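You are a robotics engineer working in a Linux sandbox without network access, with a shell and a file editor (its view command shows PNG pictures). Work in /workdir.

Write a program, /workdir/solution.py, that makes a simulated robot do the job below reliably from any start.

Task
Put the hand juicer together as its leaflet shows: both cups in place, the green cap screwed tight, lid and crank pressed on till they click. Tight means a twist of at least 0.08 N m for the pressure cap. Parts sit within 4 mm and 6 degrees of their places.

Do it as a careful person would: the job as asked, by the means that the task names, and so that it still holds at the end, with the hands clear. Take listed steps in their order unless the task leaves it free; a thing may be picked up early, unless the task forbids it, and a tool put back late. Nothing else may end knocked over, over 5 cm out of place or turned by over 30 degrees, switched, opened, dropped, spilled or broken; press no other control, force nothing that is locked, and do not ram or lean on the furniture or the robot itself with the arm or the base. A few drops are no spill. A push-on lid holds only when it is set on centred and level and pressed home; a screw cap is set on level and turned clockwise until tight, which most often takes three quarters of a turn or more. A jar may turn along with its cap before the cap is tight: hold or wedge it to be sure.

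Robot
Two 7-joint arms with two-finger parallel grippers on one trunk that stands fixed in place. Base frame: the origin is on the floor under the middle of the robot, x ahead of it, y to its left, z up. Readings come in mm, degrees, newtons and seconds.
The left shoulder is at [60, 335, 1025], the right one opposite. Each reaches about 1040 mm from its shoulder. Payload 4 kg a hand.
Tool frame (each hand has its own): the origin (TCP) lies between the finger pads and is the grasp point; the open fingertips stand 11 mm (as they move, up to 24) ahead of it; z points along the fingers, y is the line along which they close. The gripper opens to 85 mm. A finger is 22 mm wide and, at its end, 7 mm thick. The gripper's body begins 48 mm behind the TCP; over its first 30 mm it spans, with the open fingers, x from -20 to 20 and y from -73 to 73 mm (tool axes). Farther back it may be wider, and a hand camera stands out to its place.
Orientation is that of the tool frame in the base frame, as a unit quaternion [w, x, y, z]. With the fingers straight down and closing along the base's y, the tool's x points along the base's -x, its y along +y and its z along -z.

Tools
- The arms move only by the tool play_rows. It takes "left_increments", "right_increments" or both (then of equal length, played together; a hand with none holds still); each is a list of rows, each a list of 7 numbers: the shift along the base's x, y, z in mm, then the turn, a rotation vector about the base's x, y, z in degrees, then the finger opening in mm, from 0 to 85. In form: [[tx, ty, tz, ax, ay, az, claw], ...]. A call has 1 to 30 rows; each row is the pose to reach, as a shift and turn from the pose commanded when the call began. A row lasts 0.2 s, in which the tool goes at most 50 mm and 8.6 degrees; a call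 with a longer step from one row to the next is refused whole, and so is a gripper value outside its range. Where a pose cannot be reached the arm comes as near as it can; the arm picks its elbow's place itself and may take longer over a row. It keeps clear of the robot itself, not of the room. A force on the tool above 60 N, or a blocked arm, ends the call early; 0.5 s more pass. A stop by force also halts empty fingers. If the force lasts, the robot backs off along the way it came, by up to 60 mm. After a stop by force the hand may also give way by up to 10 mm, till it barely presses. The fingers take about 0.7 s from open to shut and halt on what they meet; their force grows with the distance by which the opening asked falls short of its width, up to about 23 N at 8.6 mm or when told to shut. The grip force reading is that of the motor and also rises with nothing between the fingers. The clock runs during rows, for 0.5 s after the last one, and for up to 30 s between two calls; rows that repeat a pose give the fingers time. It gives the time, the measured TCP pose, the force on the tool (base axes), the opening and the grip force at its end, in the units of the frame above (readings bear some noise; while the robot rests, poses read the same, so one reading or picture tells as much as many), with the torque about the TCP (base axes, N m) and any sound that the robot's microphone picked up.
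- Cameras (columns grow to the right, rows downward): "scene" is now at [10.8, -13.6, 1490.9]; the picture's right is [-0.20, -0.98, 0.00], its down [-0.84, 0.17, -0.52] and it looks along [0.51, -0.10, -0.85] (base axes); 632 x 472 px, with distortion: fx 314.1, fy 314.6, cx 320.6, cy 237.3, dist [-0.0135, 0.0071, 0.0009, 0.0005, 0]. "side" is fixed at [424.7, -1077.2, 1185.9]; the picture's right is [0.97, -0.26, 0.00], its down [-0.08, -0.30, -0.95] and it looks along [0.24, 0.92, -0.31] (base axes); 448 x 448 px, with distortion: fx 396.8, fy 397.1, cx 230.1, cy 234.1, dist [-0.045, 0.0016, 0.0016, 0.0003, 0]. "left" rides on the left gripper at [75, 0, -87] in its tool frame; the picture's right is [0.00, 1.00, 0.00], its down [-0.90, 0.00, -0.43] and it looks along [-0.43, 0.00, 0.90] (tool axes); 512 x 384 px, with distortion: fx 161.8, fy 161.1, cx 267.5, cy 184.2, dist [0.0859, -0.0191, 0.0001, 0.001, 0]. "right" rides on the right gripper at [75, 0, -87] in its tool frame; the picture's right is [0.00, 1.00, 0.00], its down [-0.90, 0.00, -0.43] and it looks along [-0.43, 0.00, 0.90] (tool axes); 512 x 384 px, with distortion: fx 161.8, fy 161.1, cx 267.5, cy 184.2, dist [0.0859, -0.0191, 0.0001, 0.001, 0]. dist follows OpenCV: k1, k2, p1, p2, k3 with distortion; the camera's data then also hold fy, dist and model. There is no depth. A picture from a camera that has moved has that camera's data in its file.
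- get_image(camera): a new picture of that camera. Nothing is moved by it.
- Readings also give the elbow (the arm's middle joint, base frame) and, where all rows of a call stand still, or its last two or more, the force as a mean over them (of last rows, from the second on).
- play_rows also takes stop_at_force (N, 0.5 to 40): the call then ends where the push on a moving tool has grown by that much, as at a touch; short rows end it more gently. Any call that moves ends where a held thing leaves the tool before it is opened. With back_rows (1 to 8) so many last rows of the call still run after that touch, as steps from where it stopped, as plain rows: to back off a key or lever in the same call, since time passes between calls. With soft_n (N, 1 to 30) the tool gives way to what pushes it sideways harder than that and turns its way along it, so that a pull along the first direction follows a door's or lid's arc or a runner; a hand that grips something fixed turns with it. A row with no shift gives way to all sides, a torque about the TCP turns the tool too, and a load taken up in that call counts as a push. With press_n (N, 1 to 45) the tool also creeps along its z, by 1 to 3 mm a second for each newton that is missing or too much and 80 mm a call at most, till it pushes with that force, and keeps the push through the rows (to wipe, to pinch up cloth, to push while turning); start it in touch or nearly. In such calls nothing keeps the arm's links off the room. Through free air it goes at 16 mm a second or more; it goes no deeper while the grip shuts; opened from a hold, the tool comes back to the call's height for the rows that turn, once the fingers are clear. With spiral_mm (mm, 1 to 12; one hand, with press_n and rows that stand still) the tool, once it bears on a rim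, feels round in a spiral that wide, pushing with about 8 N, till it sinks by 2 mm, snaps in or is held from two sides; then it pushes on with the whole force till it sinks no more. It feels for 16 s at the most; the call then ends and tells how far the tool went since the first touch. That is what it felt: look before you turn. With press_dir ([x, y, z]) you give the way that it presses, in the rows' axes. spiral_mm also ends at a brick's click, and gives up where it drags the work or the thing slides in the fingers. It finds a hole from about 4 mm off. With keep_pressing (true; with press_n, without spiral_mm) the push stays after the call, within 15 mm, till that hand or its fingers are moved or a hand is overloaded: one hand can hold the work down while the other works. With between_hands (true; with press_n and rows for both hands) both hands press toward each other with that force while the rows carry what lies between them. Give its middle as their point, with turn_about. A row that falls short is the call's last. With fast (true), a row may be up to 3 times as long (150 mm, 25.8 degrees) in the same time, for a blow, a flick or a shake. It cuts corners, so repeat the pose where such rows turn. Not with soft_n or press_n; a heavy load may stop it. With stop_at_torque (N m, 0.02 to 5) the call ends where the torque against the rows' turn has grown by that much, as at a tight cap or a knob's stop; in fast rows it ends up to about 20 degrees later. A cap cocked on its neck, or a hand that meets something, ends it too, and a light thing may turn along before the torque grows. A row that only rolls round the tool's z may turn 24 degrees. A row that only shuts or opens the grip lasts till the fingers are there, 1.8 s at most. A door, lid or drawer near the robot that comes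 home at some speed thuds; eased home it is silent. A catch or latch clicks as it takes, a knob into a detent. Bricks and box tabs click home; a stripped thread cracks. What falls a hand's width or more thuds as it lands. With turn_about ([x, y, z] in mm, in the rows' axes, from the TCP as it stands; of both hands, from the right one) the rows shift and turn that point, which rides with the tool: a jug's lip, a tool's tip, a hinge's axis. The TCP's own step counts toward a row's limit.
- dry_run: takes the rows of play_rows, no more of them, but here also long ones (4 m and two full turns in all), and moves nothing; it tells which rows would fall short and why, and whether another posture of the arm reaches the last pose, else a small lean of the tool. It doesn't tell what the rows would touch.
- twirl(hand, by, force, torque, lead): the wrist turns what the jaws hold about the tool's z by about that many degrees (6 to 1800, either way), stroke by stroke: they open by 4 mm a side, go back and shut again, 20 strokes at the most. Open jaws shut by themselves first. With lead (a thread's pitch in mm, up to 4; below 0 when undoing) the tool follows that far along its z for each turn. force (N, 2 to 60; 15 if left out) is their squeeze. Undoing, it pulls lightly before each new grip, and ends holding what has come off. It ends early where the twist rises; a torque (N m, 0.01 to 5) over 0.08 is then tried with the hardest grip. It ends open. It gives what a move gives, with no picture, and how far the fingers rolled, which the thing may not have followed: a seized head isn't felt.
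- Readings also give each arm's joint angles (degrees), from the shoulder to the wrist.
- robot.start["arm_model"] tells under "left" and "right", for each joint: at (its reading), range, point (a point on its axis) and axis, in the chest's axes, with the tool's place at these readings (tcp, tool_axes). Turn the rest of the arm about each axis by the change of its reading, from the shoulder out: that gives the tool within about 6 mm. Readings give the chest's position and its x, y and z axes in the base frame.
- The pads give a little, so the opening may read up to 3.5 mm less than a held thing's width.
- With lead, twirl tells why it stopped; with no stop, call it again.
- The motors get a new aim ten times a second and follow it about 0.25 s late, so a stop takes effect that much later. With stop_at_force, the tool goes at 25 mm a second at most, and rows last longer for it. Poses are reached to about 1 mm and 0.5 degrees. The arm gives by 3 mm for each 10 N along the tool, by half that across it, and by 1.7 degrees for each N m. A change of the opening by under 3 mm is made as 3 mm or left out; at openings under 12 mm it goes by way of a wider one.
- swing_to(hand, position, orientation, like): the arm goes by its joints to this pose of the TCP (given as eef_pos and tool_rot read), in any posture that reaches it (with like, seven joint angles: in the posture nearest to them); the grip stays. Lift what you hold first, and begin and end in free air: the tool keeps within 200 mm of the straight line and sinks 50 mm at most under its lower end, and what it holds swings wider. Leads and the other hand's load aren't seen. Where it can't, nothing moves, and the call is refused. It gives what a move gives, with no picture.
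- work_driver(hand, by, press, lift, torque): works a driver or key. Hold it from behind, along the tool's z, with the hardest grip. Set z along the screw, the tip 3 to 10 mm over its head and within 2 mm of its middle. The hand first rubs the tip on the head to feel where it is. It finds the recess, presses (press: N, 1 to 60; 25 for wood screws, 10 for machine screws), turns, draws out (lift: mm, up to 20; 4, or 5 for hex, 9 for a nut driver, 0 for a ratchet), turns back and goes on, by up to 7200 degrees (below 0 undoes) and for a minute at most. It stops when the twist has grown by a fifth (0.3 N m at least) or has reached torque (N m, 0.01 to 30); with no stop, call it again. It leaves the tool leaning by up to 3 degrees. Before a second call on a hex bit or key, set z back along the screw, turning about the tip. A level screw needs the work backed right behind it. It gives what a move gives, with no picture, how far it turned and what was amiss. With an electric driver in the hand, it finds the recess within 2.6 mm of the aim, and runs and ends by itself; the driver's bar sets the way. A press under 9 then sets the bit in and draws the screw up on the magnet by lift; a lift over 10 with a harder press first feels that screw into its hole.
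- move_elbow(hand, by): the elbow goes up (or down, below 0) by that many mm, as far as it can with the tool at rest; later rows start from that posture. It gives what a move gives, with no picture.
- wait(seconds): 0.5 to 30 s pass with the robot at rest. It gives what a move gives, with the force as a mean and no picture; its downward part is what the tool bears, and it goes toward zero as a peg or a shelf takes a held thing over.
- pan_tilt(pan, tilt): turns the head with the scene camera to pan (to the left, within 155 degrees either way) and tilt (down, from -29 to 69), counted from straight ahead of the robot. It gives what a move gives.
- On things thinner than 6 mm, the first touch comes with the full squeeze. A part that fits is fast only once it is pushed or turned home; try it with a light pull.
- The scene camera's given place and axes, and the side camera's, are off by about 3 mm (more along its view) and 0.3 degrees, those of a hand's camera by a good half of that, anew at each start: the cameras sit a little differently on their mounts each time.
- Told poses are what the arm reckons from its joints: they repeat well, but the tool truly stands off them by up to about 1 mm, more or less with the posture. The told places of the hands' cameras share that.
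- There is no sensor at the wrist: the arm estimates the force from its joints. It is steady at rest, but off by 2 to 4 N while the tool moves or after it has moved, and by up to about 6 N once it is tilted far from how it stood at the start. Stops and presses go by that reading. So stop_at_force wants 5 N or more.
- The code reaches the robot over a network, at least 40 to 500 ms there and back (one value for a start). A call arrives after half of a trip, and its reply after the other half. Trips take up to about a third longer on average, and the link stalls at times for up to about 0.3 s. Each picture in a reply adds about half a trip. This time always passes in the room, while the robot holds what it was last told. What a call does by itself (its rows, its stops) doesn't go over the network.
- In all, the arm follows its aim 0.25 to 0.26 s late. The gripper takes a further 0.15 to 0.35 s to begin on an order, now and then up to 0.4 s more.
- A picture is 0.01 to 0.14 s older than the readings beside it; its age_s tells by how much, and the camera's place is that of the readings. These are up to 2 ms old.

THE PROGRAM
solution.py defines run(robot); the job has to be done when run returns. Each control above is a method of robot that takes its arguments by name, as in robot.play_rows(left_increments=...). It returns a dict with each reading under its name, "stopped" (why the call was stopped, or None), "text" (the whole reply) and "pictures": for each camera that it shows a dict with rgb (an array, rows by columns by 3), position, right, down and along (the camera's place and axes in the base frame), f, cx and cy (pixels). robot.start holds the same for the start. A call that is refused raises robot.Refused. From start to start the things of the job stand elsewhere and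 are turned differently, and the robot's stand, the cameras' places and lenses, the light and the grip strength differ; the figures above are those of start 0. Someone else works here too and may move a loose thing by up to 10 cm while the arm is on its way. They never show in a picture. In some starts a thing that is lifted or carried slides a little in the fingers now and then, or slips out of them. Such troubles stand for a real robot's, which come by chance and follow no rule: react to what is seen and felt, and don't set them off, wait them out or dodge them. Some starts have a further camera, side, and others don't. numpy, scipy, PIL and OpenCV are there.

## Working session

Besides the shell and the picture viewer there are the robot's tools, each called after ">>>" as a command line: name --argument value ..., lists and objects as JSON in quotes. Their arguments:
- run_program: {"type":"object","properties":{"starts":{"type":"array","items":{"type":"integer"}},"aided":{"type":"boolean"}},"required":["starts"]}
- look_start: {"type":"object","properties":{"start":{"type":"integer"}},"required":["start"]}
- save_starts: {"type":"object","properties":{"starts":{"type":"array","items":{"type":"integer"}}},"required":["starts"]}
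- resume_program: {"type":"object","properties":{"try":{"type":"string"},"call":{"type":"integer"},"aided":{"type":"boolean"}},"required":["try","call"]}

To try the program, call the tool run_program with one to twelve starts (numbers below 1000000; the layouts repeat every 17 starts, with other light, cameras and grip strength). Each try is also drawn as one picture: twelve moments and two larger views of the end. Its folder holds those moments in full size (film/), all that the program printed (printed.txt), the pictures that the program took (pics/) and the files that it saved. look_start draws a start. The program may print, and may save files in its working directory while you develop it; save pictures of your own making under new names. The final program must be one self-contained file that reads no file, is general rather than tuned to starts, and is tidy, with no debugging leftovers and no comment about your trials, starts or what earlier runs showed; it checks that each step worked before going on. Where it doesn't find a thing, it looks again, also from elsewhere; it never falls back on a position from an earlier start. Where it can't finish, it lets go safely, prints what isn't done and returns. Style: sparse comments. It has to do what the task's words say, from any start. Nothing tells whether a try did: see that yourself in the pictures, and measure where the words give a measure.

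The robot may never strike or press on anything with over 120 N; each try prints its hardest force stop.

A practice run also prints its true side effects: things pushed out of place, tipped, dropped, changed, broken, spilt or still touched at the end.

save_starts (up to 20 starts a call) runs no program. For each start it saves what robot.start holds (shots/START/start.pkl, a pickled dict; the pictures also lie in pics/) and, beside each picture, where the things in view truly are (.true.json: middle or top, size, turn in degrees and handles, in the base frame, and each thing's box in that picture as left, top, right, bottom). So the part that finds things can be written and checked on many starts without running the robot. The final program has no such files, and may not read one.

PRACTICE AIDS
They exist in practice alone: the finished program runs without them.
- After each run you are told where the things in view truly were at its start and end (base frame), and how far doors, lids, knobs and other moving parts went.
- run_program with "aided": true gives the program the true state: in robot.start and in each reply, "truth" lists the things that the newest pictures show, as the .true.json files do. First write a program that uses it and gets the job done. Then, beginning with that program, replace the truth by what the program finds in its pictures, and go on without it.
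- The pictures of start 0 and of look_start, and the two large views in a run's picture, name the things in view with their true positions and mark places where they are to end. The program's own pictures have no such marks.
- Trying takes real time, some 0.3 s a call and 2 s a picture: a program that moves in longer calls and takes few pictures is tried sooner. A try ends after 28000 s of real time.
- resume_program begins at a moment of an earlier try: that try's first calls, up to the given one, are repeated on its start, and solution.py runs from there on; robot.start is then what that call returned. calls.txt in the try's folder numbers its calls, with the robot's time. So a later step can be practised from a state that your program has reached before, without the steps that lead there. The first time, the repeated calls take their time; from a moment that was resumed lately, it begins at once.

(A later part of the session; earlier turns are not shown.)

```bash
cd /workdir/dev; sed -n 1,300p g_job.py
```

```text
# ---------------------------------------------------------------- the job

# For each part, in the leaflet's order: what guides it, its pose on that, from how high it is led in,
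# how far above its seat it is let go, and how far off it may end.
Seat = namedtuple("Seat", "base pose entry short slack")
SEATS = {
    "pulp cup": Seat("stand", shift(-CUP_X, 0, DECK), 6, -1, 2.2),
    "juice cup": Seat("stand", shift(CUP_X, 0, DECK), 6, -1, 2.2),
    "bowl": Seat("stand", shift(z=DRUM), 20, -1, 2.2),
    "cap": Seat("bowl", shift(STUD_X, 0, 29), 8, 0, 3.5),
    "seal": Seat("bowl", shift(z=5), 75, 33, 4.5),
    "strainer": Seat("bowl", shift(z=14), 66, -1, 3.5),
    "auger": Seat("bowl", shift(z=18), 62, -1, 3.5),
    "lid": Seat("auger", shift(z=51), 91, -1, 3.5),
    "pusher": Seat("lid", shift(0, CHUTE_Y, 26.3), 28, -1, 3.5),
    "crank": Seat("auger", shift(z=125), 17, -0.5, 3.5),
}
# For the parts that click: the height of the face to press, the opening to press with, the headings of the fingers.
PRESSES = {"lid": (26.3, 30, (75, 90, 105, 255, 270, 285)), "crank": (21, 0, range(0, 360, 30))}
CAP_TURNED = shift(STUD_X, 0, 27)
# For the parts that can swing in their seats: the pivot, and the handle that swings them back with its pose, hold and azimuth.
Swing = namedtuple("Swing", "pivot handle pose hold azimuth")
SWINGS = {
    "bowl": Swing(vec(0, PIN_Y, 0), "cap", CAP_TURNED, 0, 33),
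    "lid": Swing(vec(0, 0, 0), "lid", np.eye(4), 0, 90),
    "crank": Swing(vec(0, 0, 0), "crank", np.eye(4), 1, 90),
}
MISSES = [(0, 0)] * 2 + [apply(rz(a), (r, 0, 0))[:2] for r, first in ((1.3, 0), (2.4, 45)) for a in first + vec(90, 270, 0, 180)]


class Load:
    """A part in a hand; pose is its pose in the tool's frame."""

    def __init__(self, name, plan, pose):
        self.name, self.plan, self.arm, self.pose = name, plan, plan.arm, pose
        self.width = plan.arm.read("opening")

    @property
    def held(self):
        return self.arm.read("opening") > max(0.5 * self.width, self.width - 12)


class Job:
    def __init__(self, robot):
        self.rig, self.world = Rig(robot), World()
        self.mounts = {camera: np.eye(4) for camera in HANDS + ("scene",)}
        self.offsets = {camera: [] for camera in HANDS}
        self.done, self.failed, self.load, self.lost_at, self.strokes = [], [], None, None, []

    def planner(self, name=None):
        return Planner(self.rig, self.world, name)

    # Moving

    def glide(self, poses):
        """Moves both hands at once, high above everything."""
        if self.rig.play({arm: paced(arm.pose, arm.sweep(arm.pose, T)) + [T] for arm, T in poses.items()}):
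            raise Trouble("the arms were stopped: " + self.rig.now["stopped"])

    def route(self, arm, T, opening):
        if self.load and self.load.arm is arm:
            return self.planner(self.load.name).route(arm, T, arm.read("opening"), self.load.pose)
        return self.planner().route(arm, T, opening)

    def travel(self, arm, T, opening=85.0):
        if not -15 < arm.swivel < 45:
            self.rig.call("move_elbow", hand=arm.side, by=200)
        up, across, down = self.route(arm, T, opening)
        if T is not arm.home and not self.rig.reaches(arm, up + across + down):
            note("out of reach", arm.side, joints=arm.read("joint angles"), to=T[:3, 3], z=T[:3, 2])
            self.park(arm)
            up, across, down = self.route(arm, T, opening)
            if not self.rig.reaches(arm, up + across + down):
                raise Trouble("the %s arm cannot get there" % arm.side)
        if arm.grip != opening and not (self.load and self.load.arm is arm):
            self.check(arm, self.rig.go(arm, up))
            arm.grip, up = opening, []
        self.check(arm, self.rig.go(arm, up + across))
        if T is not arm.home and arm.read("elbow")[2] < LOWEST_ELBOW:
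            self.rig.call("move_elbow", hand=arm.side, by=200)
            if arm.read("elbow")[2] < LOWEST_ELBOW:
                raise Trouble("the %s elbow hangs too low" % arm.side)
        if apart(arm.pose, T)[0] > 3:
            self.check(arm, self.rig.go(arm, down, 28))
        if np.any(vec(*apart(arm.pose, T)) > (8, 4)):
            raise Trouble("the %s arm did not get there" % arm.side)

    def check(self, arm, stopped=None):
        if self.load and self.load.arm is arm:
            self.world.poses[self.load.name] = arm.pose @ self.load.pose
            if not self.load.held:
                raise Trouble("it slipped out of the fingers")
        if stopped:
            raise Trouble("the %s arm was stopped: %s" % (arm.side, stopped))

    def park(self, arm):
        if apart(arm.pose, arm.home)[0] > 20:
            try:
                self.travel(arm, arm.home)
            except Trouble:
                self.travel(arm.other, arm.other.home)
                self.travel(arm, arm.home)
        self.rig.untwist(arm)

    def ease(self, arm, T, step=5.0, enough=2.0):
        """Moves straight to T till it is held up by something; returns the way left."""
        left = np.inf
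        while True:
            stopped = self.rig.go(arm, [T], step, 2.0, stop_at_force=7)
            self.check(arm)
            before, left = left, apart(arm.pose, T)[0]
            if not stopped or left < enough or left > before - 1.5:
                return left

    # Looking

    def picture(self, arm=None):
        camera = arm.side if arm else "scene"
        picture = self.rig.call("get_image", camera=camera)["pictures"][camera]
        if arm:
            # The told places of a hand and of its camera differ by a small steady amount.
            self.offsets[camera].append(picture["position"] - apply(arm.pose, LENS))
            picture["position"] = picture["position"] - np.clip(np.median(self.offsets[camera], 0), -1.5, 1.5)
        strangers = [(a.pose, a.read("opening")) for a in self.rig.arms if a is not arm]
        view = View(picture, self.mounts[camera], arm and arm.pose, arm and arm.read("opening"), strangers)
        return view.balance(self.world.poses["board"]) if "board" in self.world.poses else view

    def overview(self):
        """Pictures of the whole board from the head and from both hands."""
        def eyes_at(x, y, side):
            T = pointing((0, 0, 0), 180, -12)
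            return {arm: frame(vec(x, y + arm.sign * side, height) - apply(T, LENS)) @ T for arm in self.rig.arms}

        height = 1035 + 65 * ("strainer" in self.done)
        self.glide(eyes_at(480, 0, 470))
        for pan, tilt in ((0, 50), (-12, 58), (12, 58), (0, 42)):
            self.rig.call("pan_tilt", pan=pan, tilt=tilt)
            views = [self.picture()]
            if "stand" in self.world.poses or self.world.find_stand(views[0]):
                break
        else:
            raise Trouble("the stand is not to be seen")
        x, y = self.world.poses["stand"][:2, 3]
        for dx, side in ((-170, 370), (-170, 130), (-20, 130), (-20, 370), (130, 370), (130, 130)):
            self.glide(eyes_at(x + dx, y, side))
            views += [self.picture(arm) for arm in self.rig.arms]
        self.glide({arm: arm.home for arm in self.rig.arms})
        for arm in self.rig.arms:
            self.park(arm)
        return views

    def survey(self):
        world, views = self.world, self.overview()
        world.find_surroundings(views)
        for name in LOOKS:
            score, T = world.search(name, views)
            if score > LIKELY:
                world.poses[name] = T
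            note("surveyed", name, score=score)

    def peer(self, arms, *sight):
        """Takes one of the arms to a viewpoint; returns which, if any."""
        for arm, T in itertools.islice(self.planner().viewpoints(arms, *sight), 0, 12, 3):
            try:
                self.travel(arm, T)
                return arm
            except Trouble as trouble:
                note("no view", "", why=str(trouble))
                continue
        return None

    def views_of(self, target, size, count=2, slopes=(20, 40), shun=()):
        """Pictures of a place from different sides, if possible not from the points to shun."""
        arms, views = self.rig.arms, []
        self.park(min(arms, key=lambda arm: arm.sign * target[1]))
        for _ in range(count):
            arm = self.peer(arms, target, size, 150 + size, slopes, [*shun, *(v.eye for v in views)])
            if arm:
                self.park(arm.other)
                views.append(self.picture(arm))
                arms = [arm]
        if not views:
            raise Trouble("no hand can look there")
        return views

    def look_widely(self, name, everywhere):
        world = self.world
        place = world.middle(name) if name in world.poses else self.lost_at
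        if everywhere or place is None:
            for arm in self.rig.arms:
                self.park(arm)
            views = self.overview()
        else:
            views = self.views_of(place, 110, 4, (15, 35))
        spots = [] if place is None else place + np.mgrid[-80:81:40, -80:81:40, 0:1].reshape(3, -1).T
        score, T = world.search(name, views, sorted(spots, key=lambda p: norm(p - place)))
        note("wide", name, score=score, at=None if T is None else T[:3, 3])
        if score > LIKELY / 2:
            world.poses[name] = T

    def locate(self, name):
        """Finds the part exactly, looking ever more widely; returns the close pictures of it."""
        world, views = self.world, []
        for stage in range(4):
            if stage or name not in world.poses:
                self.look_widely(name, stage > 1)
            for _ in range(2 * (name in world.poses)):
                aim = world.middle(name)
                views = self.views_of(aim, SHAPES[name].radius, shun=[v.eye for v in views])
                score, T = world.find_again(name, views)
                if score > LIKELY:
                    world.poses[name] = T
                note("located", name, score=score, by=norm(world.middle(name) - aim))
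                if score > (LIKELY if stage else SURE) and norm(world.middle(name) - aim) < 30:
                    world.follow([n for n in LOOKS if n in world.poses and n != name and n not in self.done
                                  and norm(world.middle(n) - aim) < 250], views)
                    return self.see_cap_end(views) if name == "cap" else views
                if score < LIKELY:
                    break
        raise Lost("it is not to be found")

    def see_cap_end(self, views):
        """Only its hole tells the cap's ends apart, so the pictures have to show one of them."""
        while not self.world.orient_cap(views) and len(views) < 5:
            middle, axis = self.world.middle("cap"), self.world.poses["cap"][:3, 2]
            flanks = [middle + UP + side * np.cross(axis, UP) for side in (-1, 1)]
            views = views + self.views_of(middle, 20, 1, (45, 60), flanks + [v.eye for v in views[2:]])
        return views

    def in_hand(self, views):
        """Measures how the part sits in the fingers, where it may have slid or swung."""
        load, tool = self.load, self.load.arm.pose
        shape, others, pivot = SHAPES[load.name], self.world.others(load.name), load.plan.grasp.point
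        freedom = 2, 1, 2, 1.5, 3, 1.5 + 1.5 * shape.keyed

        def fitted(P):
            return fit(shape, P, views, freedom, others, (4, 3, 2, 1.5, 1.2), tool[:3, :3], pivot)

        slides = 0 * UP, -6 * UP, 5 * tool[:3, 0], -5 * tool[:3, 0]
        tries = [(norm(slide) + abs(swing), fitted(nudged(tool @ load.pose, np.r_[slide, tool[:3, 1] * swing], pivot)))
                 for slide in slides for swing in (0, -10, 10)]
        P = fitted(max(tries, key=lambda t: support(shape, t[1], views, others)[0] - 0.003 * t[0])[1])
        moved = np.r_[apply(inv(tool) @ P, pivot) - apply(load.pose, pivot), turn_of((inv(tool) @ P @ inv(load.pose))[:3, :3])]
        self.world.poses[load.name], load.pose = P, inv(tool) @ P
        note("in hand", load.name, support=support(shape, P, views, others), moved=moved)

    def seat_of(self, name, like=None):
        """The part's pose when it is in place; a round part keeps the heading that it has in the pose like."""
        seat = self.world.poses[SEATS[name].base] @ SEATS[name].pose
        return seat if like is None or SHAPES[name].keyed else seat @ rz(heading((inv(seat) @ like)[:3, 0]))

    def swung(self, name, degrees):
        return nudged(self.seat_of(name), np.r_[0, 0, 0, 0, 0, degrees], SWINGS[name].pivot)

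    def carry(self, name, T):
        """Gives a thing a new pose, and with it the parts that are in place on it."""
        poses = self.world.poses
        for rider in self.done:
            if SEATS[rider].base == name:
                self.carry(rider, T @ inv(poses[name]) @ poses[rider])
        poses[name] = T

    def keep_track(self, views):
        """Makes sure that the stand is still where it was."""
        world, stand = self.world, SHAPES["stand"]
        share, length = support(stand, world.poses["stand"], views, world.others("stand"))
        note("track", "stand", share=share, length=length)
        if length > 400 and share < 0.2:
            T = world.refitted("stand", views, 106, 12)
            if support(stand, T, views, world.others("stand"))[0] > max(0.25, 1.8 * share):
                self.carry("stand", T)
                raise Trouble("the stand has moved")

    def anchored(self, name, views):
        base, _, entry, _, _ = SEATS[name]
        self.keep_track(views)
        return self.world.anchored(base, self.seat_of(name)[:3, 3] + UP * entry, views)

    def seated(self, name, views):
        """Measures how the part sits in its place; returns whether it does."""
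        world, shape = self.world, SHAPES[name]
        if norm(world.poses[name][:3, 3] - self.seat_of(name)[:3, 3]) > 15:
            return False
        views = self.anchored(name, views)
        seat, others = self.seat_of(name), world.others(name)
        starts = [self.swung(name, a) for a in (0, -3, 3, -6, 6)] if name in SWINGS else [seat]
        fits = [fit(shape, P, views, (3, 3, 2, 2, 2, 3 * shape.keyed), others) for P in starts + [world.poses[name]]]
        share, T = max(((support(shape, P, views, others)[0], P) for P in fits), key=lambda t: t[0])
        off, pivot = inv(seat) @ T, SWINGS[name].pivot if name in SWINGS else 0 * UP
        yaw = heading(off[:3, 0]) * shape.keyed
        good = (share > 0.15 and norm((apply(off, pivot) - pivot)[:2]) < SEATS[name].slack and abs(off[2, 3]) < 3.5
                and tilt_of(off) < 4.5 + 4.5 * (name == "crank") and abs(yaw) < 9)
        if good or name not in self.done:
            self.carry(name, seat @ shift(*off[:2, 3]) @ rz(yaw) if good else T)
        note("seated" if good else "NOT SEATED", name, share=share, off=off[:3, 3], tilt=tilt_of(off), yaw=yaw)
        return good

    # Handling
```

```bash
cd /workdir/dev; sed -n 301,600p g_job.py; cat z_dev.py
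```

```text
    def choose(self, name):
        """A plan that takes the part to its seat, or else one step nearer to a pose from which that can be done."""
        def price_of(grasp):
            return abs(grasp.lean) / 10 if grasp.kind[0] == 0 and abs(grasp.lean) <= 24 else np.inf

        planner, (_, _, entry, short, _) = self.planner(name), SEATS[name]
        heights, turns = (short, short + 9, short + 18) if short > 0 else (0,), (0,) if SHAPES[name].keyed else range(0, 360, 15)
        goals = [self.seat_of(name) @ shift(z=z) @ rz(a) for z in heights for a in turns]
        prices = np.repeat(np.arange(len(heights)), len(turns))
        direct = planner.plan(goals, prices, entry - short + 14, price_of, self.failed)
        other = planner.regrasp(self.failed) if not direct or direct.cost > 9 else None
        if other and (not direct or other.cost + 6 < direct.cost):
            return other, False
        if not direct:
            raise Trouble("there is no way to take it")
        return direct, True

    def pick(self, name, plan, views):
        arm, grasp, world, shape = plan.arm, plan.grasp, self.world, SHAPES[name]
        self.park(arm.other)
        self.failed.append((arm, world.poses[name] @ grasp.tool))
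        self.travel(arm, backed(self.planner(name).at_part(world.poses[name], grasp), 45), plan.opening)
        view = self.picture(arm)
        P = fit(shape, world.poses[name], views + [view], (1.5, 1.5, 0.3, 0.3, 0.3, 1.5 * shape.keyed), world.others(name), (2, 1.5, 1.2))
        score = world.score(name, P, [view])
        note("pregrasp", name, score=score)
        if score < SURE:
            better, elsewhere = world.find_again(name, [view])
            note("pregrasp again", name, score=better, by=apart(elsewhere, P)[0])
            if score < LIKELY / 2 or better > 1.3 * score and norm(apply(elsewhere, shape.middle) - apply(P, shape.middle)) > 8:
                world.poses[name] = elsewhere if better > LIKELY else P
                raise Trouble("it is no longer where it was")
        world.poses[name], T = P, self.planner(name).at_part(P, grasp)
        self.check(arm, self.rig.go(arm, [backed(T, 40)]))
        if self.ease(arm, T) > 2:
            self.rig.go(arm, [backed(T, 45)], 12)
            raise Trouble("the hand met something on its way")
        width = self.rig.set_grip(arm, 0)
        note("gripped", name, width=width, expected=grasp.hold.width)
        if not -6 < width - grasp.hold.width < 6 or width < 2:
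            self.rig.set_grip(arm, plan.opening)
            self.rig.go(arm, [backed(T, 45)], 12)
            raise Trouble("the fingers missed it")
        self.failed.pop()
        self.load = Load(name, plan, inv(T) @ P)
        self.check(arm, self.rig.go(arm, [arm.raised(T, T[2, 3] + 25)], 8))
        self.in_hand([self.picture(arm)])

    def let_go(self):
        arm, self.load = self.load.arm, None
        self.rig.set_grip(arm, arm.read("opening") + 11)
        self.check(arm, self.rig.go(arm, [backed(arm.pose, 45)], 12))

    def set_down(self, goal):
        load, arm = self.load, self.load.arm
        self.travel(arm, shift(z=25) @ goal @ inv(load.pose))
        self.in_hand([self.picture(arm)])
        T = goal @ inv(load.pose)
        T = shift(z=max(-0.5, 1 - self.planner(load.name).hand_over_floor(T, load.width))) @ T
        self.check(arm, self.rig.go(arm, [shift(z=12) @ T], 10))
        left = self.ease(arm, T, 2, 4)
        note("set down", load.name, left=left)
        self.world.upset.add(load.name)
        self.let_go()

    def lower(self, T):
        """Leads the held part down its guide to the tool pose T; returns the way left."""
        arm, (_, _, entry, short, _) = self.load.arm, SEATS[self.load.name]
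        if short > 0:
            short = (self.load.plan.goal - self.seat_of(self.load.name))[2, 3]
        self.check(arm, self.rig.go(arm, [shift(z=entry + 4) @ T], 5))
        left = self.ease(arm, shift(z=max(entry - 12, short)) @ T, 1.2, 3)
        if entry - 12 > short and left < 3:
            return self.ease(arm, shift(z=short) @ T, 3, 3)
        return arm.pose[2, 3] - T[2, 3] - short

    def insert(self):
        """Seats the held part while the other hand watches; returns pictures of the result."""
        load, arm, name = self.load, self.load.arm, self.load.name
        entry = SEATS[name].entry

        def aim():
            return self.seat_of(name, load.plan.goal) @ inv(load.pose)

        self.travel(arm, shift(z=entry + 14) @ aim())
        below = np.vstack([apply(shift(z=-d) @ arm.pose, hand_cloud()) for d in (entry / 2, entry + 14)])
        watchers = (self.peer([arm.other], self.world.poses[name][:3, 3], 45, distance, (55, 70), [apply(arm.pose, LENS)], below)
                    for distance in (230, 310))
        eyes = [arm, *itertools.islice(filter(None, watchers), 1)]
        for miss in MISSES:
            self.in_hand(self.anchored(name, [self.picture(eye) for eye in eyes]))
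            note("base", SEATS[name].base, eyes=len(eyes))
            T = shift(*miss) @ aim()
            left = self.lower(T)
            note("lowered", name, left=left, force=arm.read("ft_force"))
            if left < 4.5:
                self.let_go()
                self.world.poses[name] = self.seat_of(name)
                views = [self.picture(eye) for eye in eyes]
                self.park(arm.other)
                return views
            peek(self, eyes[-1])
            self.check(arm, self.rig.go(arm, [shift(z=entry + 14) @ T], 8))
        raise Trouble("it does not go in")

    def recover(self):
        """After a trouble: sets down what is still held, or notes where it fell."""
        load, world = self.load, self.world
        if load and load.held:
            planner = self.planner(load.name)
            for tilt in sorted(LOOKS[load.name].tilts, key=lambda t: abs(abs(t) - tilt_of(world.poses[load.name])))[:2]:
                goal = planner.place_for(load, tilt)
                if goal is not None:
                    self.park(load.arm.other)
                    return self.set_down(goal)
            raise Trouble("there is no place to set it down")
        if load:
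            self.load, self.lost_at = None, world.rested(load.name, world.poses.pop(load.name))[:3, 3] + 20 * UP
            world.upset.add(load.name)

    # Fastening

    def hand_round(self, name, P, hold, azimuths, leans=(0,)):
        """Brings open fingers round a part at P, so that they can roll through these azimuths; returns the arm and its pose."""
        choices = [(abs(lean) / 8, [P @ grasp_by(name, hold, a + flip, lean, 0).tool for a in azimuths])
                   for flip in (0, 180) for lean in leans]
        opening = HOLDS[name][hold].width + 15
        arm, poses = self.planner(name).handiest(choices, opening, 45)
        self.park(arm.other)
        self.travel(arm, backed(poses[0], 45), opening)
        if self.ease(arm, poses[0]) > 2:
            raise Trouble("the hand met something on its way")
        return arm, poses[0]

    def screw(self):
        """Turns the cap clockwise, stroke by stroke, till it keeps resisting with well over the twist asked."""
        arm, first = self.hand_round("cap", self.world.poses["bowl"] @ CAP_TURNED, 0, (45, 0, -45))
        while sum(self.strokes[-5:]) < 4 and len(self.strokes) < 28:
            self.check(arm, self.rig.go(arm, [first]))
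            if not 24 < self.rig.set_grip(arm, 0) < 35:
                self.rig.set_grip(arm, 44)
                raise Trouble("the fingers missed it")
            stopped = self.rig.roll(arm, 90, stop_at_torque=0.25)
            if stopped:
                self.rig.roll(arm, 8)
            held = arm.read("moment")[2]
            self.rig.set_grip(arm, 44)
            self.strokes.append(bool(stopped) or held - arm.read("moment")[2] > 0.12)
            note("stroke", "cap", n=len(self.strokes), rolled=apart(arm.pose, first)[1], held=held, twist=held - arm.read("moment")[2])
        self.check(arm, self.rig.go(arm, [backed(arm.pose, 45)], 12))
        if sum(self.strokes[-5:]) < 4:
            print("The cap was not felt to get tight.")

    def inspect(self, name):
        return self.seated(name, self.views_of(self.world.middle(name), SHAPES[name].radius * 0.8, 2, (30, 45)))

    def true_up(self, name):
        """Fingers that close on a part's handle where that belongs swing the part back, should it have turned."""
        _, handle, pose, hold, azimuth = SWINGS[name]
        aim = 0.0
        for attempt in range(4):
            off = inv(self.seat_of(name)) @ self.world.poses[name]
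            yaw, aside = heading(off[:3, 0]), norm(off[:2, 3]) * (name == "bowl")
            note("true?", name, yaw=yaw, aside=aside)
            if max(abs(yaw) / 2.2, aside / 1.8) < (1, 1, 1.3, 2)[attempt]:
                return True
            aim -= 0.7 * yaw * (attempt > 0)
            arm, _ = self.hand_round(handle, self.swung(name, aim) @ pose, hold, (azimuth,), (0, -8, 8, -16, 16, -24, 24))
            opening = arm.grip
            self.rig.set_grip(arm, 0)
            self.rig.set_grip(arm, opening)
            self.check(arm, self.rig.go(arm, [backed(arm.pose, 45)], 12))
            if not self.inspect(name):
                break
        return False

    def centre(self, name):
        return self.inspect(name) and self.true_up(name)

    def press(self, name):
        """Presses the part home with the fingertips, right on its axis, till it clicks."""
        top, opening, headings = PRESSES[name]
        P = self.world.poses[name]
        tools = [(abs(lean) / 8, touching(apply(P, (0, 0, top)), frame(R=P[:3, :3]) @ rz(a) @ DOWN @ ry(lean), opening))
                 for a in headings for lean in (0, -8, 8, -16, 16, -24, 24)]
        rise = 70 if opening else 30
        arm, (T,) = self.planner().handiest([(price, [shift(z=6) @ T]) for price, T in tools], opening, rise)
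        self.park(arm.other)
        self.travel(arm, shift(z=rise) @ T, opening)
        self.ease(arm, T)
        left = self.ease(arm, shift(z=-10) @ T, 1.5, 7)
        for force in (22, 30, 40):
            if left < 9 and (force == 22 or not self.rig.clicks):
                self.rig.play({arm: [arm.pose] * 6}, press_n=force, press_dir=[0, 0, -1])
                note("pressed", name, left=left, force=arm.read("ft_force"), at=arm.pose[:3, 3] - T[:3, 3] + 6 * UP, lean=angle(T[:3, 2], -UP))
        self.rig.go(arm, [shift(z=10) @ arm.pose, shift(z=rise) @ T], 10)
        if not self.rig.clicks:
            raise Trouble("it does not click")

    # The steps

    def put_in_place(self, name):
        """One try at it; returns whether the part is in place."""
        views = self.locate(name)
        if self.seated(name, views):
            return True
        plan, final = self.choose(name)
        note("plan", name, arm=plan.arm.side, kind=plan.grasp.kind, cost=plan.cost, final=final, opening=plan.opening, goal=plan.goal[:3, 3])
        self.pick(name, plan, views)
        if not final:
            self.set_down(plan.goal)
        return final and self.seated(name, self.insert())

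    def install(self, name):
        caught = self.strokes or name in PRESSES and self.rig.clicks
        if not caught and not self.put_in_place(name):
            return False
        if name == "cap":
            self.screw()
        if name in PRESSES:
            if not caught and not self.true_up(name):
                return False
            self.press(name)
        self.done.append(name)
        return True

    def set_aside(self, name):
        views = self.locate(name)
        plan = self.planner(name).regrasp(self.failed)
        if plan:
            note("plan", name, arm=plan.arm.side, kind=plan.grasp.kind, cost=plan.cost, final=False, opening=plan.opening, goal=plan.goal[:3, 3])
            self.pick(name, plan, views)
            self.set_down(plan.goal)
        return True

    def persist(self, step, name, tries):
        self.rig.clicks, self.strokes = 0, []
        while tries > 0:
            try:
                self.recover()
                if step(name):
                    return True
                tries -= 1
            except Trouble as trouble:
                print("Trouble with the %s: %s." % (name, trouble))
                tries -= trouble.tries
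        return False

    def make_room(self):
        """Sets aside early any part that will be hard to get at once those before it are in place."""
        seats = {}
        for name, seat in SEATS.items():
            if name in self.world.poses:
                future = copy.copy(self.world)
                future.poses = {**self.world.poses, **seats}
                now, later = (Planner(self.rig, world, name).taking_cost(world.poses[name]) for world in (self.world, future))
                if later > max(6, now + 3):
                    self.persist(self.set_aside, name, 4)
            seats[name] = {**self.world.poses, **seats}[seat.base] @ seat.pose

    def assemble(self):
        self.make_room()
        for name in SEATS:
            if name not in self.done:
                checkpoint(self, name)
                if not self.persist(self.install, name, 12):
                    raise Trouble("the %s could not be put in place" % name)
                if name in ("cap", "crank") and not self.persist(self.centre, "bowl", 3):
                    print("The bowl may be off its middle.")

    def finish(self):
        try:
            self.recover()
            for arm in sorted(self.rig.arms, key=lambda arm: -arm.pose[2, 3]):
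                self.park(arm)
        except Trouble as trouble:
            print("Could not clear the hands: %s." % trouble)


def run(robot):
    job = Job(robot)
    try:
        job.survey()
        job.assemble()
    except Trouble as trouble:
        print("Stopped: %s. Not done: %s." % (trouble, ", ".join(name for name in SEATS if name not in job.done)))
    job.finish()


# ---------------------------------------------------------------- DEV ONLY
import pickle, time as _time
TN={'bowl':'juicer bowl','lid':'juicer lid','seal':'seal ring','cap':'pressure cap','stand':'juicer stand','board':'juicer board','leaflet':'juicer leaflet'}
DEV=dict(calls=0,truth={},job=None,log=[],trace=[],said=[])
_print=print
def log(*a): _print(*a,file=open('notes.txt','a'))
def print(*a): log('%d'%DEV['calls'],*a); DEV['said'].append('[%d] '%DEV['calls']+' '.join(map(str,a)).replace('Trouble with the ','')[:75])
_call=Rig.call
def _dev_call(self,name,**o):
    r=_call(self,name,**o); DEV['calls']+=1
    tr=r.pop('truth',None); tr=tr['things'] if isinstance(tr,dict) else tr
    for t in tr or (): DEV['truth'][t['name']]=dict(t,call=DEV['calls'])
    if name=='get_image':
        c=o['camera']; j=DEV['job']
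        DEV['log'].append(dict(call=DEV['calls'],camera=c,pic=r['pictures'][c],hands={a.side:(a.pose,a.read('opening')) for a in self.arms},truth=dict(DEV['truth']),poses=dict(j.world.poses),mounts=copy.deepcopy(j.mounts)))
    if r['stopped'] and 'as much as was asked' not in r['stopped'] and 'torque grew' not in r['stopped']: log('   [%d] stopped: %s'%(DEV['calls'],str(r['stopped'])[:110]))
    for line in r['text'].split('\n'):
        if any(w in line.lower() for w in ('sound','heard','short','click')): log('   [%d] %s'%(DEV['calls'],line[:200]))
    if name in('swing_to','move_elbow'): log('   [%d] %s %s'%(DEV['calls'],name,o['hand']))
    if name!='get_image': DEV['trace'].append((DEV['calls'],r['time'],name,{k:v for k,v in o.items() if 'incr' not in k},r['stopped'],{a.side:(a.pose,a.read('opening'),a.read('ft_force'),a.read('joint angles')) for a in self.arms}))
    return r
Rig.call=_dev_call
def _reaches(self,arm,poses):
    rows=self.rows(arm,arm.pose,poses[::-(len(poses)//30+1)][::-1]); DEV['calls']+=1
    try: t=self.robot.dry_run(**{arm.side+'_increments':rows})['text']
    except self.robot.Refused as e: log('   dry refused',e); return True
    if 'fall short' in t: log('   [%d] of %d: %s'%(DEV['calls'],len(rows),t[:230]))
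    return 'fall short' not in t
Rig.reaches=_reaches
_init=Job.__init__
def _dev_init(self,robot): _init(self,robot); DEV['job']=self
Job.__init__=_dev_init
def _fmt(v):
    if isinstance(v,(float,np.floating)): return '%.2f'%v
    if isinstance(v,(np.ndarray,list,tuple)): return '['+' '.join('%.1f'%x if isinstance(x,(float,np.floating)) and abs(x)>=1 else _fmt(x) for x in v)+']'
    return str(v)
def _err(name):
    t=DEV['truth'].get(TN.get(name,name)); P=DEV['job'].world.poses.get(name)
    if t is None or P is None: return ''
    h=SHAPES[name].hull; e=apply(P,(h.min(0)+h.max(0))/2)-t['centre']
    return 'err[%.1f %.1f %.1f] tilt %.0f:%s'%(*e,tilt_of(P),t.get('tilt'))+(' yaw %.1f'%wrap(heading(P[:3,0])-t['yaw']) if SHAPES[name].keyed and tilt_of(P)<20 else '')+(' (old)' if t['call']<DEV['calls']-1 else '')
def note(what,name,**k):
    log('%d %.0fs %s %s: %s %s'%(DEV['calls'],DEV['job'].rig.now['time'],what,name,' '.join('%s=%s'%(a,_fmt(b)) for a,b in k.items()),_err(name)))
def peek(job,arm):
    if arm: job.picture(arm)
def checkpoint(job,tag,**k):
    pickle.dump(dict(calls=DEV['calls'],poses=job.world.poses,mounts=job.mounts,done=job.done,table=job.world.table,fallen=job.world.upset,grips=[a.grip for a in job.rig.arms],shoulders=[a.shoulder for a in job.rig.arms],**k),open('ck_%s.pkl'%tag.replace(' ','_'),'wb'))
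def restore(robot,path):
    c=pickle.load(open(path,'rb'))
    if 'arm_model' not in robot.start: robot.start['arm_model']=pickle.load(open('/workdir/shots/0/start.pkl','rb'))['arm_model']
    job=Job(robot); job.world.poses=c['poses']; job.mounts=c['mounts']; job.done=c['done']; job.world.table=c['table']; job.world.upset=c.get('fallen',set()); DEV['calls']=c['calls']
    for a,g,s in zip(job.rig.arms,c['grips'],c['shoulders']): a.grip,a.shoulder=g,s
    return job,c
_run=run
def run(robot):
    try: (globals().get('experiment') or _run)(robot)
    except Exception:
        import traceback; log(traceback.format_exc()); _print(traceback.format_exc()[-500:])
    finally:
        for l in DEV['log']: l['pic']=dict(l['pic'],rgb=cv2.imencode('.png',l['pic']['rgb'])[1])
        pickle.dump(DEV['log'],open('log.pkl','wb')); pickle.dump(DEV['trace'],open('trace.pkl','wb'))
        _print('done %d; '%len(DEV['job'].done)+' '.join(DEV['said'][:6]))
def from_truth(job,name):
    t=DEV['truth'][TN.get(name,name)]; h=SHAPES[name].hull; m=(h.min(0)+h.max(0))/2; R=rz(t['yaw'])
    job.world.poses[name]=frame(vec(*t['centre'][:2],t['foot_top_z'][0])-apply(R,m*vec(1,1,0)))@R
def tshow(*names):
    log('   ',DEV['calls'],' | '.join('%s %s y%d t%d z%s'%(n,_fmt(t['centre'][:2]),t['yaw'],t['tilt'],t['foot_top_z'][0]) for n in names for t in [DEV['truth'][TN.get(n,n)]]))
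```

```bash
cd /workdir/dev; cat d_arm.py; cat tplan.py tsyn.py
```

```text
# ---------------------------------------------------------------- arms

UPPER_ARM, FOREARM, WRIST_TO_TCP, REACH = 420.8, 314.3, 309.5, 724.0
DOWN = frame(R=np.diag([-1.0, 1.0, -1.0]))
LENS = vec(75, 0, -87)
HOME_JOINTS = [-60, 24, -56, 92, 21, 75, 1]
LOWEST_ELBOW = 1040.0


class Trouble(Exception):
    tries = 1


class Lost(Trouble):
    tries = 4


def pointing(p, yaw=0.0, lean=0.0):
    """A tool pose whose camera looks toward the heading yaw, with the fingers swung that way by lean."""
    return frame(p) @ rz(yaw) @ ry(-lean) @ DOWN


class Arm:
    def __init__(self, rig, side):
        self.rig, self.side = rig, side
        self.sign = 1 if side == "left" else -1
        self.shoulder = vec(*rig.now["chest position"]) + rig.robot.start["arm_model"][side]["point"][1]
        self.home = pointing((440, 480 * self.sign, 1030), 180)
        self.grip = 85.0

    def read(self, name):
        return self.rig.now[self.side + "_" + name]

    @property
    def other(self):
        return self.rig.arms[self.side == "left"]

    @property
    def pose(self):
        w, x, y, z = self.read("tool_rot")
        return frame(self.read("eef_pos"), Rotation.from_quat([x, y, z, w]).as_matrix())

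    @property
    def swivel(self):
        """How far the elbow is swung outward from its highest place."""
        along, elbow = unit(apply(self.pose, (0, 0, -WRIST_TO_TCP)) - self.shoulder), self.read("elbow") - self.shoulder
        up = unit(UP - along * along[2])
        return heading((elbow @ up, self.sign * elbow @ np.cross(up, along)))

    def forearm(self, p, z, swivel=20.0):
        """The forearm's direction for a tool at p that points along z, and the wrist's distance from the shoulder."""
        span = p - WRIST_TO_TCP * z - self.shoulder
        along, d = unit(span), np.clip(norm(span), 200, UPPER_ARM + FOREARM - 1)[..., None]
        cosine = (FOREARM ** 2 + d * d - UPPER_ARM ** 2) / (2 * FOREARM * d)
        up = unit(UP - along * along[..., 2:])
        elbow = np.cos(np.radians(swivel)) * up + np.sin(np.radians(swivel)) * self.sign * np.cross(up, along)
        return along * cosine - elbow * np.sqrt(1 - cosine ** 2), norm(span)

    def posture(self, T):
        """Stretch in mm, wrist bend and wrist roll in degrees."""
        x, z = T[..., :3, 0], T[..., :3, 2]
        fore, reach = self.forearm(T[..., :3, 3], z)
        return reach, angle(fore, z), np.degrees(np.arctan2(dot(np.cross(fore, x), z), dot(fore, x)))

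    def cramped(self, wrist):
        """By how much the wrist is too near the body."""
        return 190 + 0.35 * np.maximum(100 - self.sign * wrist[..., 1], 0) - wrist[..., 0]

    def backbend(self, p, z):
        """The angle between the ways in which wrist and elbow bend."""
        fore = self.forearm(p, z)[0]
        hinge = unit(np.cross(p - WRIST_TO_TCP * z - self.shoulder, fore))
        return angle(z - fore * dot(z, fore)[..., None], np.cross(hinge, fore))

    def strain(self, T):
        """How awkward the poses are; infinite beyond the arm's range."""
        p, z, (reach, bend, roll) = T[..., :3, 3], T[..., :3, 2], self.posture(T)
        wrist, straight = p - WRIST_TO_TCP * z, np.min([angle(self.forearm(p, z, s)[0], z) for s in (-10, 20, 50)], 0)
        hard = np.maximum([(reach - REACH) / 40 + 1, (bend - 95) / 15, (np.abs(roll) - 110) / 40], 0)
        soft = np.maximum([(400 - reach) / 65, (44 - straight) / 18, (self.backbend(p, z) - 70) / 40,
                           self.cramped(wrist) / 60 + 1, -self.sign * wrist[..., 1] / 110 - 1], 0)
        cost = (hard ** 2).sum(0) + (soft ** 4).sum(0) + np.maximum(-self.sign * p[..., 1], 0) / 300
        return np.where((hard.max(0) > 1) | (soft.max(0) > 1.5), np.inf, cost)

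    def limb(self, T):
        """Points along the middle of hand, wrist and forearm."""
        p, z, t = T[:3, 3], T[:3, 2], np.linspace(0, 1, 8)[:, None]
        return np.vstack([p - z * (110 + t * (WRIST_TO_TCP - 110)), p - z * WRIST_TO_TCP - t * FOREARM * self.forearm(p, z)[0]])

    def distance(self, T):
        return norm(self.limb(T)[:, None] - self.other.limb(self.other.pose)).min()

    def drawn_in(self, p, z, least=0.0):
        """The place near p, at its height, that keeps the wrist within the arm's range and least from the shoulder."""
        p = p + vec(max(self.cramped(p - WRIST_TO_TCP * z), 0), 0, 0)
        span = p - WRIST_TO_TCP * z - self.shoulder
        limits = np.sqrt(np.maximum(vec(least, REACH) ** 2 - span[2] ** 2, 1))
        return p + (np.clip(norm(span[:2]), *limits) - norm(span[:2])) * unit(vec(*span[:2], 0))

    def raised(self, T, height):
        return frame(self.drawn_in(vec(*T[:2, 3], max(height, T[2, 3])), T[:3, 2]), T[:3, :3])

    def sweep(self, A, B):
        """Poses from A to B in which the wrist rolls without meeting its stop."""
        joint = self.sign * self.read("joint angles")[6]
        first, last = joint + wrap(self.posture(A)[2] - joint), self.posture(B)[2]
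        count = int(max(apart(A, B)[0] / 25, angle(A[:3, 2], B[:3, 2]) / 8, abs(last - first) / 12)) + 2
        poses, least = [], min(self.posture(A)[0], self.posture(B)[0], 400)
        for t in np.linspace(0, 1, count)[1:-1]:
            between = A + t * (B - A)
            z = unit(between[:3, 2])
            p = self.drawn_in(between[:3, 3], z, least)
            y = unit(np.cross(z, self.forearm(p, z)[0]))
            poses.append(frame(p, np.c_[np.cross(y, z), y, z]) @ rz(first + t * (last - first)))
        return poses + [B]


def paced(start, poses, step=45.0, swing=8.0):
    """Rows that pass evenly through poses, no longer than step and swing."""
    knots = [start] + list(poses)
    cost = np.cumsum([0] + [max(d / step, a / swing, 1e-6) for d, a in map(apart, knots, knots[1:])])
    rows = []
    for c in np.linspace(0, cost[-1], int(np.ceil(cost[-1])) + 1)[1:]:
        i = min(np.searchsorted(cost, c), len(knots) - 1)
        rows.append(blend(knots[i - 1], knots[i], (c - cost[i - 1]) / (cost[i] - cost[i - 1])))
    return rows


class Rig:
    def __init__(self, robot):
        self.robot, self.now, self.clicks = robot, robot.start, 0
        self.arms = [Arm(self, side) for side in HANDS]

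    def call(self, name, **options):
        try:
            reply = getattr(self.robot, name)(**options)
        except self.robot.Refused as refusal:
            raise Trouble("the robot refused a move: %s" % refusal)
        self.clicks += any(word in str(reply.get("heard")) for word in ("snap", "click"))
        self.now = {**self.now, **reply}
        return self.now

    @staticmethod
    def rows(arm, start, poses):
        return [np.r_[T[:3, 3] - start[:3, 3], turn_of(T[:3, :3] @ start[:3, :3].T), arm.grip].tolist() for T in poses]

    def reaches(self, arm, poses):
        rows = self.rows(arm, arm.pose, poses[::-(len(poses) // 30 + 1)][::-1])
        try:
            return "fall short" not in self.robot.dry_run(**{arm.side + "_increments": rows})["text"]
        except self.robot.Refused:
            return True

    def play(self, paths, **options):
        """Moves the arms through their rows of poses; returns why it was stopped, if it was."""
        count = max(map(len, paths.values()))
        starts = {arm: arm.pose for arm in paths}
        for first in range(0, count, 30):
            rows = {}
            for arm, path in paths.items():
                part = [path[min(i, len(path) - 1)] for i in range(first, min(count, first + 30))]
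                rows[arm.side + "_increments"], starts[arm] = self.rows(arm, starts[arm], part), part[-1]
            if self.call("play_rows", **rows, **options)["stopped"]:
                break
        return self.now["stopped"]

    def go(self, arm, poses, step=45.0, swing=8.0, **options):
        return self.play({arm: paced(arm.pose, poses, step, swing) + [poses[-1]]}, **options)

    def roll(self, arm, degrees, step=20.0, **options):
        turns = np.linspace(0, degrees, int(abs(degrees) / step) + 2)[1:]
        return self.play({arm: [arm.pose @ rz(a) for a in turns]}, **options)

    def untwist(self, arm):
        """Gives an arm that is at home its usual posture back, if it has drifted from it."""
        if np.abs(vec(*arm.read("joint angles")) - HOME_JOINTS).max() > 35:
            x, y, z, w = Rotation.from_matrix(arm.home[:3, :3]).as_quat().tolist()
            self.call("swing_to", hand=arm.side, position=arm.home[:3, 3].tolist(), orientation=[w, x, y, z], like=HOME_JOINTS)

    def set_grip(self, arm, opening):
        arm.grip = float(np.clip(opening, 0, 85))
        self.play({arm: [arm.pose] * 2})
        return arm.read("opening")
from rl import *
import types
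class R:
    start=pickle.load(open('/workdir/shots/0/start.pkl','rb'))
def setpose(rig,arm,T):
    q=Rotation.from_matrix(T[:3,:3]).as_quat(); n=rig.now=dict(rig.now)
    n[arm.side+'_eef_pos']=T[:3,3]; n[arm.side+'_tool_rot']=[q[3],*q[:3]]; J=list(n[arm.side+'_joint angles']); J[6]=arm.sign*arm.posture(T)[2]; n[arm.side+'_joint angles']=J
S=dict(rows=0,out=[],job=None,width=0,turn=0)
def play(self,paths,**o):
    self.now=dict(self.now,stopped=None)
    for arm,path in paths.items():
        S['rows']+=len(path)+3
        for A,B in zip([arm.pose]+path,path):
            d,a=apart(A,B)
            if d>50 or a>8.6 and d>.01: S['out'].append('LONGROW %.0f %.1f'%(d,a))
        m=min(arm.distance(T) for T in path)
        if m<165: S['out'].append('near%.0f %s %s'%(m,arm.side,[f.name for f in __import__('traceback').extract_stack()[-5:-1]]))
        setpose(self,arm,path[-1]); self.now[arm.side+'_opening']=arm.grip or S['width']
        self.now[arm.side+'_moment']=[0,0,.5*(arm.grip==0)]
    if 'press_n' in o: self.clicks+=1
Rig.play=play; Rig.reaches=lambda *a:True; Rig.untwist=lambda *a:None; Arm.swivel=20
Job.picture=lambda self,arm=None: types.SimpleNamespace(eye=apply(arm.pose,LENS))
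World.find_again=lambda self,n,v:(.6,self.poses[n]); World.follow=lambda *a:None; World.anchored=lambda s,n,p,v:v; World.score=lambda *a:.6
G['fit']=lambda shape,T,*a,**k:T; G['support']=lambda *a,**k:(.6,200)
World.orient_cap=lambda s,v:True; Job.in_hand=lambda self,v:None
def note(what,name,**k):
    if what=='plan':
        S['out'].append('%s:%s%s%s %.1f'%(name[:3],k['arm'][0],k['kind'][:2],'' if k['final'] else '>%s'%np.round(k['goal'][:2]),k['cost'])); S['width']=HOLDS[name][k['kind'][0]].width
    elif what=='pressed': S['out'].append('press%.0f'%k['lean'])
    elif what in('no view','NOT SEATED'): S['out'].append(what+k.get('why','')[8:20])
    elif what=='base' and k['eyes']<2: S['out'].append('NOWATCH')
G['note']=note; G['peek']=G['checkpoint']=lambda *a,**k:None; G['print']=lambda s:S['out'].append(s)
def mkjob(i):
    job=Job(R); P,M,T=pickle.load(open(f'world{i}.pkl','rb')); P['ring']=P['board']@shift(*RING); job.world.poses=P; job.world.table=T
    for a in job.rig.arms: setpose(job.rig,a,a.home)
    return job
def one(i):
    S.update(rows=0,out=[]); job=mkjob(i); t=time.time()
    try: job.assemble()
    except Trouble as e: S['out'].append('STOP %s'%e)
    job.finish()
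    return '%d: %s | %.0fs sim, %.0fs cpu'%(i,', '.join(S['out']),S['rows']*.2,time.time()-t)
if __name__=='__main__':
    from multiprocessing import Pool
    for r in Pool(2).imap(one,[int(a) for a in sys.argv[1:]] or range(17)): print(r[:900],flush=True)
from tplan import *
import tplan
def synth(seed):
    rng=np.random.default_rng(seed); Ws=[pickle.load(open(f'world{i}.pkl','rb')) for i in range(17)]
    job=mkjob(int(rng.integers(17))); w=job.world; P=w.poses
    for k in LOOKS: P.pop(k,None)
    x,y,a=rng.uniform(490,690),rng.uniform(-115,115),rng.uniform(-95,-85)
    P['stand']=shift(x,y,752)@rz(a); P['board']=shift(x-20,y,740)@rz(a); P['ring']=P['board']@shift(*RING)
    if rng.random()<.1: P['stand']=shift(rng.uniform(-60,100),rng.uniform(-40,40))@P['stand']@rz(180)
    if 'leaflet' in P: P['leaflet'][0,3]=max(P['leaflet'][0,3],x+215)
    desc=''
    for k in LOOKS:
        for _ in range(500):
            Q=Ws[rng.integers(17)][0]; src=k if rng.random()<.8 or k in('bowl','lid') else list(LOOKS)[rng.integers(2,10)]
            m=apply(P['board']@inv(Q['board']),apply(Q[src],SHAPES[src].middle))+np.r_[rng.uniform(-25,25,2),0]
            t=tilt_of(Q[k]); tilt=0 if t<45 else LOOKS[k].tilts[1]*(rng.choice([1,-1]) if k=='crank' else 1)
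            if k in('auger','pusher') and rng.random()<.12: tilt=LOOKS[k].tilts[1]
            T=w.rested(k,frame(m)@rz(rng.uniform(0,360))@ry(tilt)@frame(-SHAPES[k].middle)); H=apply(T,SHAPES[k].hull)
            if (w.ground(H,2)>H[:,2]+1).any() or not 300<m[0]<835: continue
            cloud=np.vstack([apply(U,s.cloud) for s,U in w.others('board','ring')])
            if cKDTree(cloud[:,:2]).query(apply(T,SHAPES[k].cloud)[:,:2])[0].min()>22 and not w.crowded(k,T): break
        else: return None,''
        P[k]=T
    return job,'stand %.0f %.0f %.0f'%(*P['stand'][:2,3],heading(P['stand'][:3,0]))
def one(seed):
    S.update(rows=0,out=[]); job,d=synth(seed); t=time.time()
    if not job: return '%d none'%seed
    P0=dict(job.world.poses)
    try: job.assemble()
    except Trouble as e:
        k=[n for n in SEATS if n not in job.done][0]; S['out'].append('STOP %s at %s tilt %.0f'%(k,job.world.middle(k).round(),tilt_of(job.world.poses[k])))
    job.finish(); o=[]
    for x in S['out']:
        if (not x[3:4]==':' or float(x.split()[-1])>14) and not x.startswith('press') and x not in o: o.append(x)
    return '%d %s: %s | %.0fs'%(seed,d,', '.join(o),time.time()-t)
if __name__=='__main__':
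    from multiprocessing import Pool
    a=[int(a) for a in sys.argv[1:]]
    for r in Pool(2).imap(one,range(a[0],-a[1]) if len(a)==2 and a[1]<0 else a): print(r[:400],flush=True)
```

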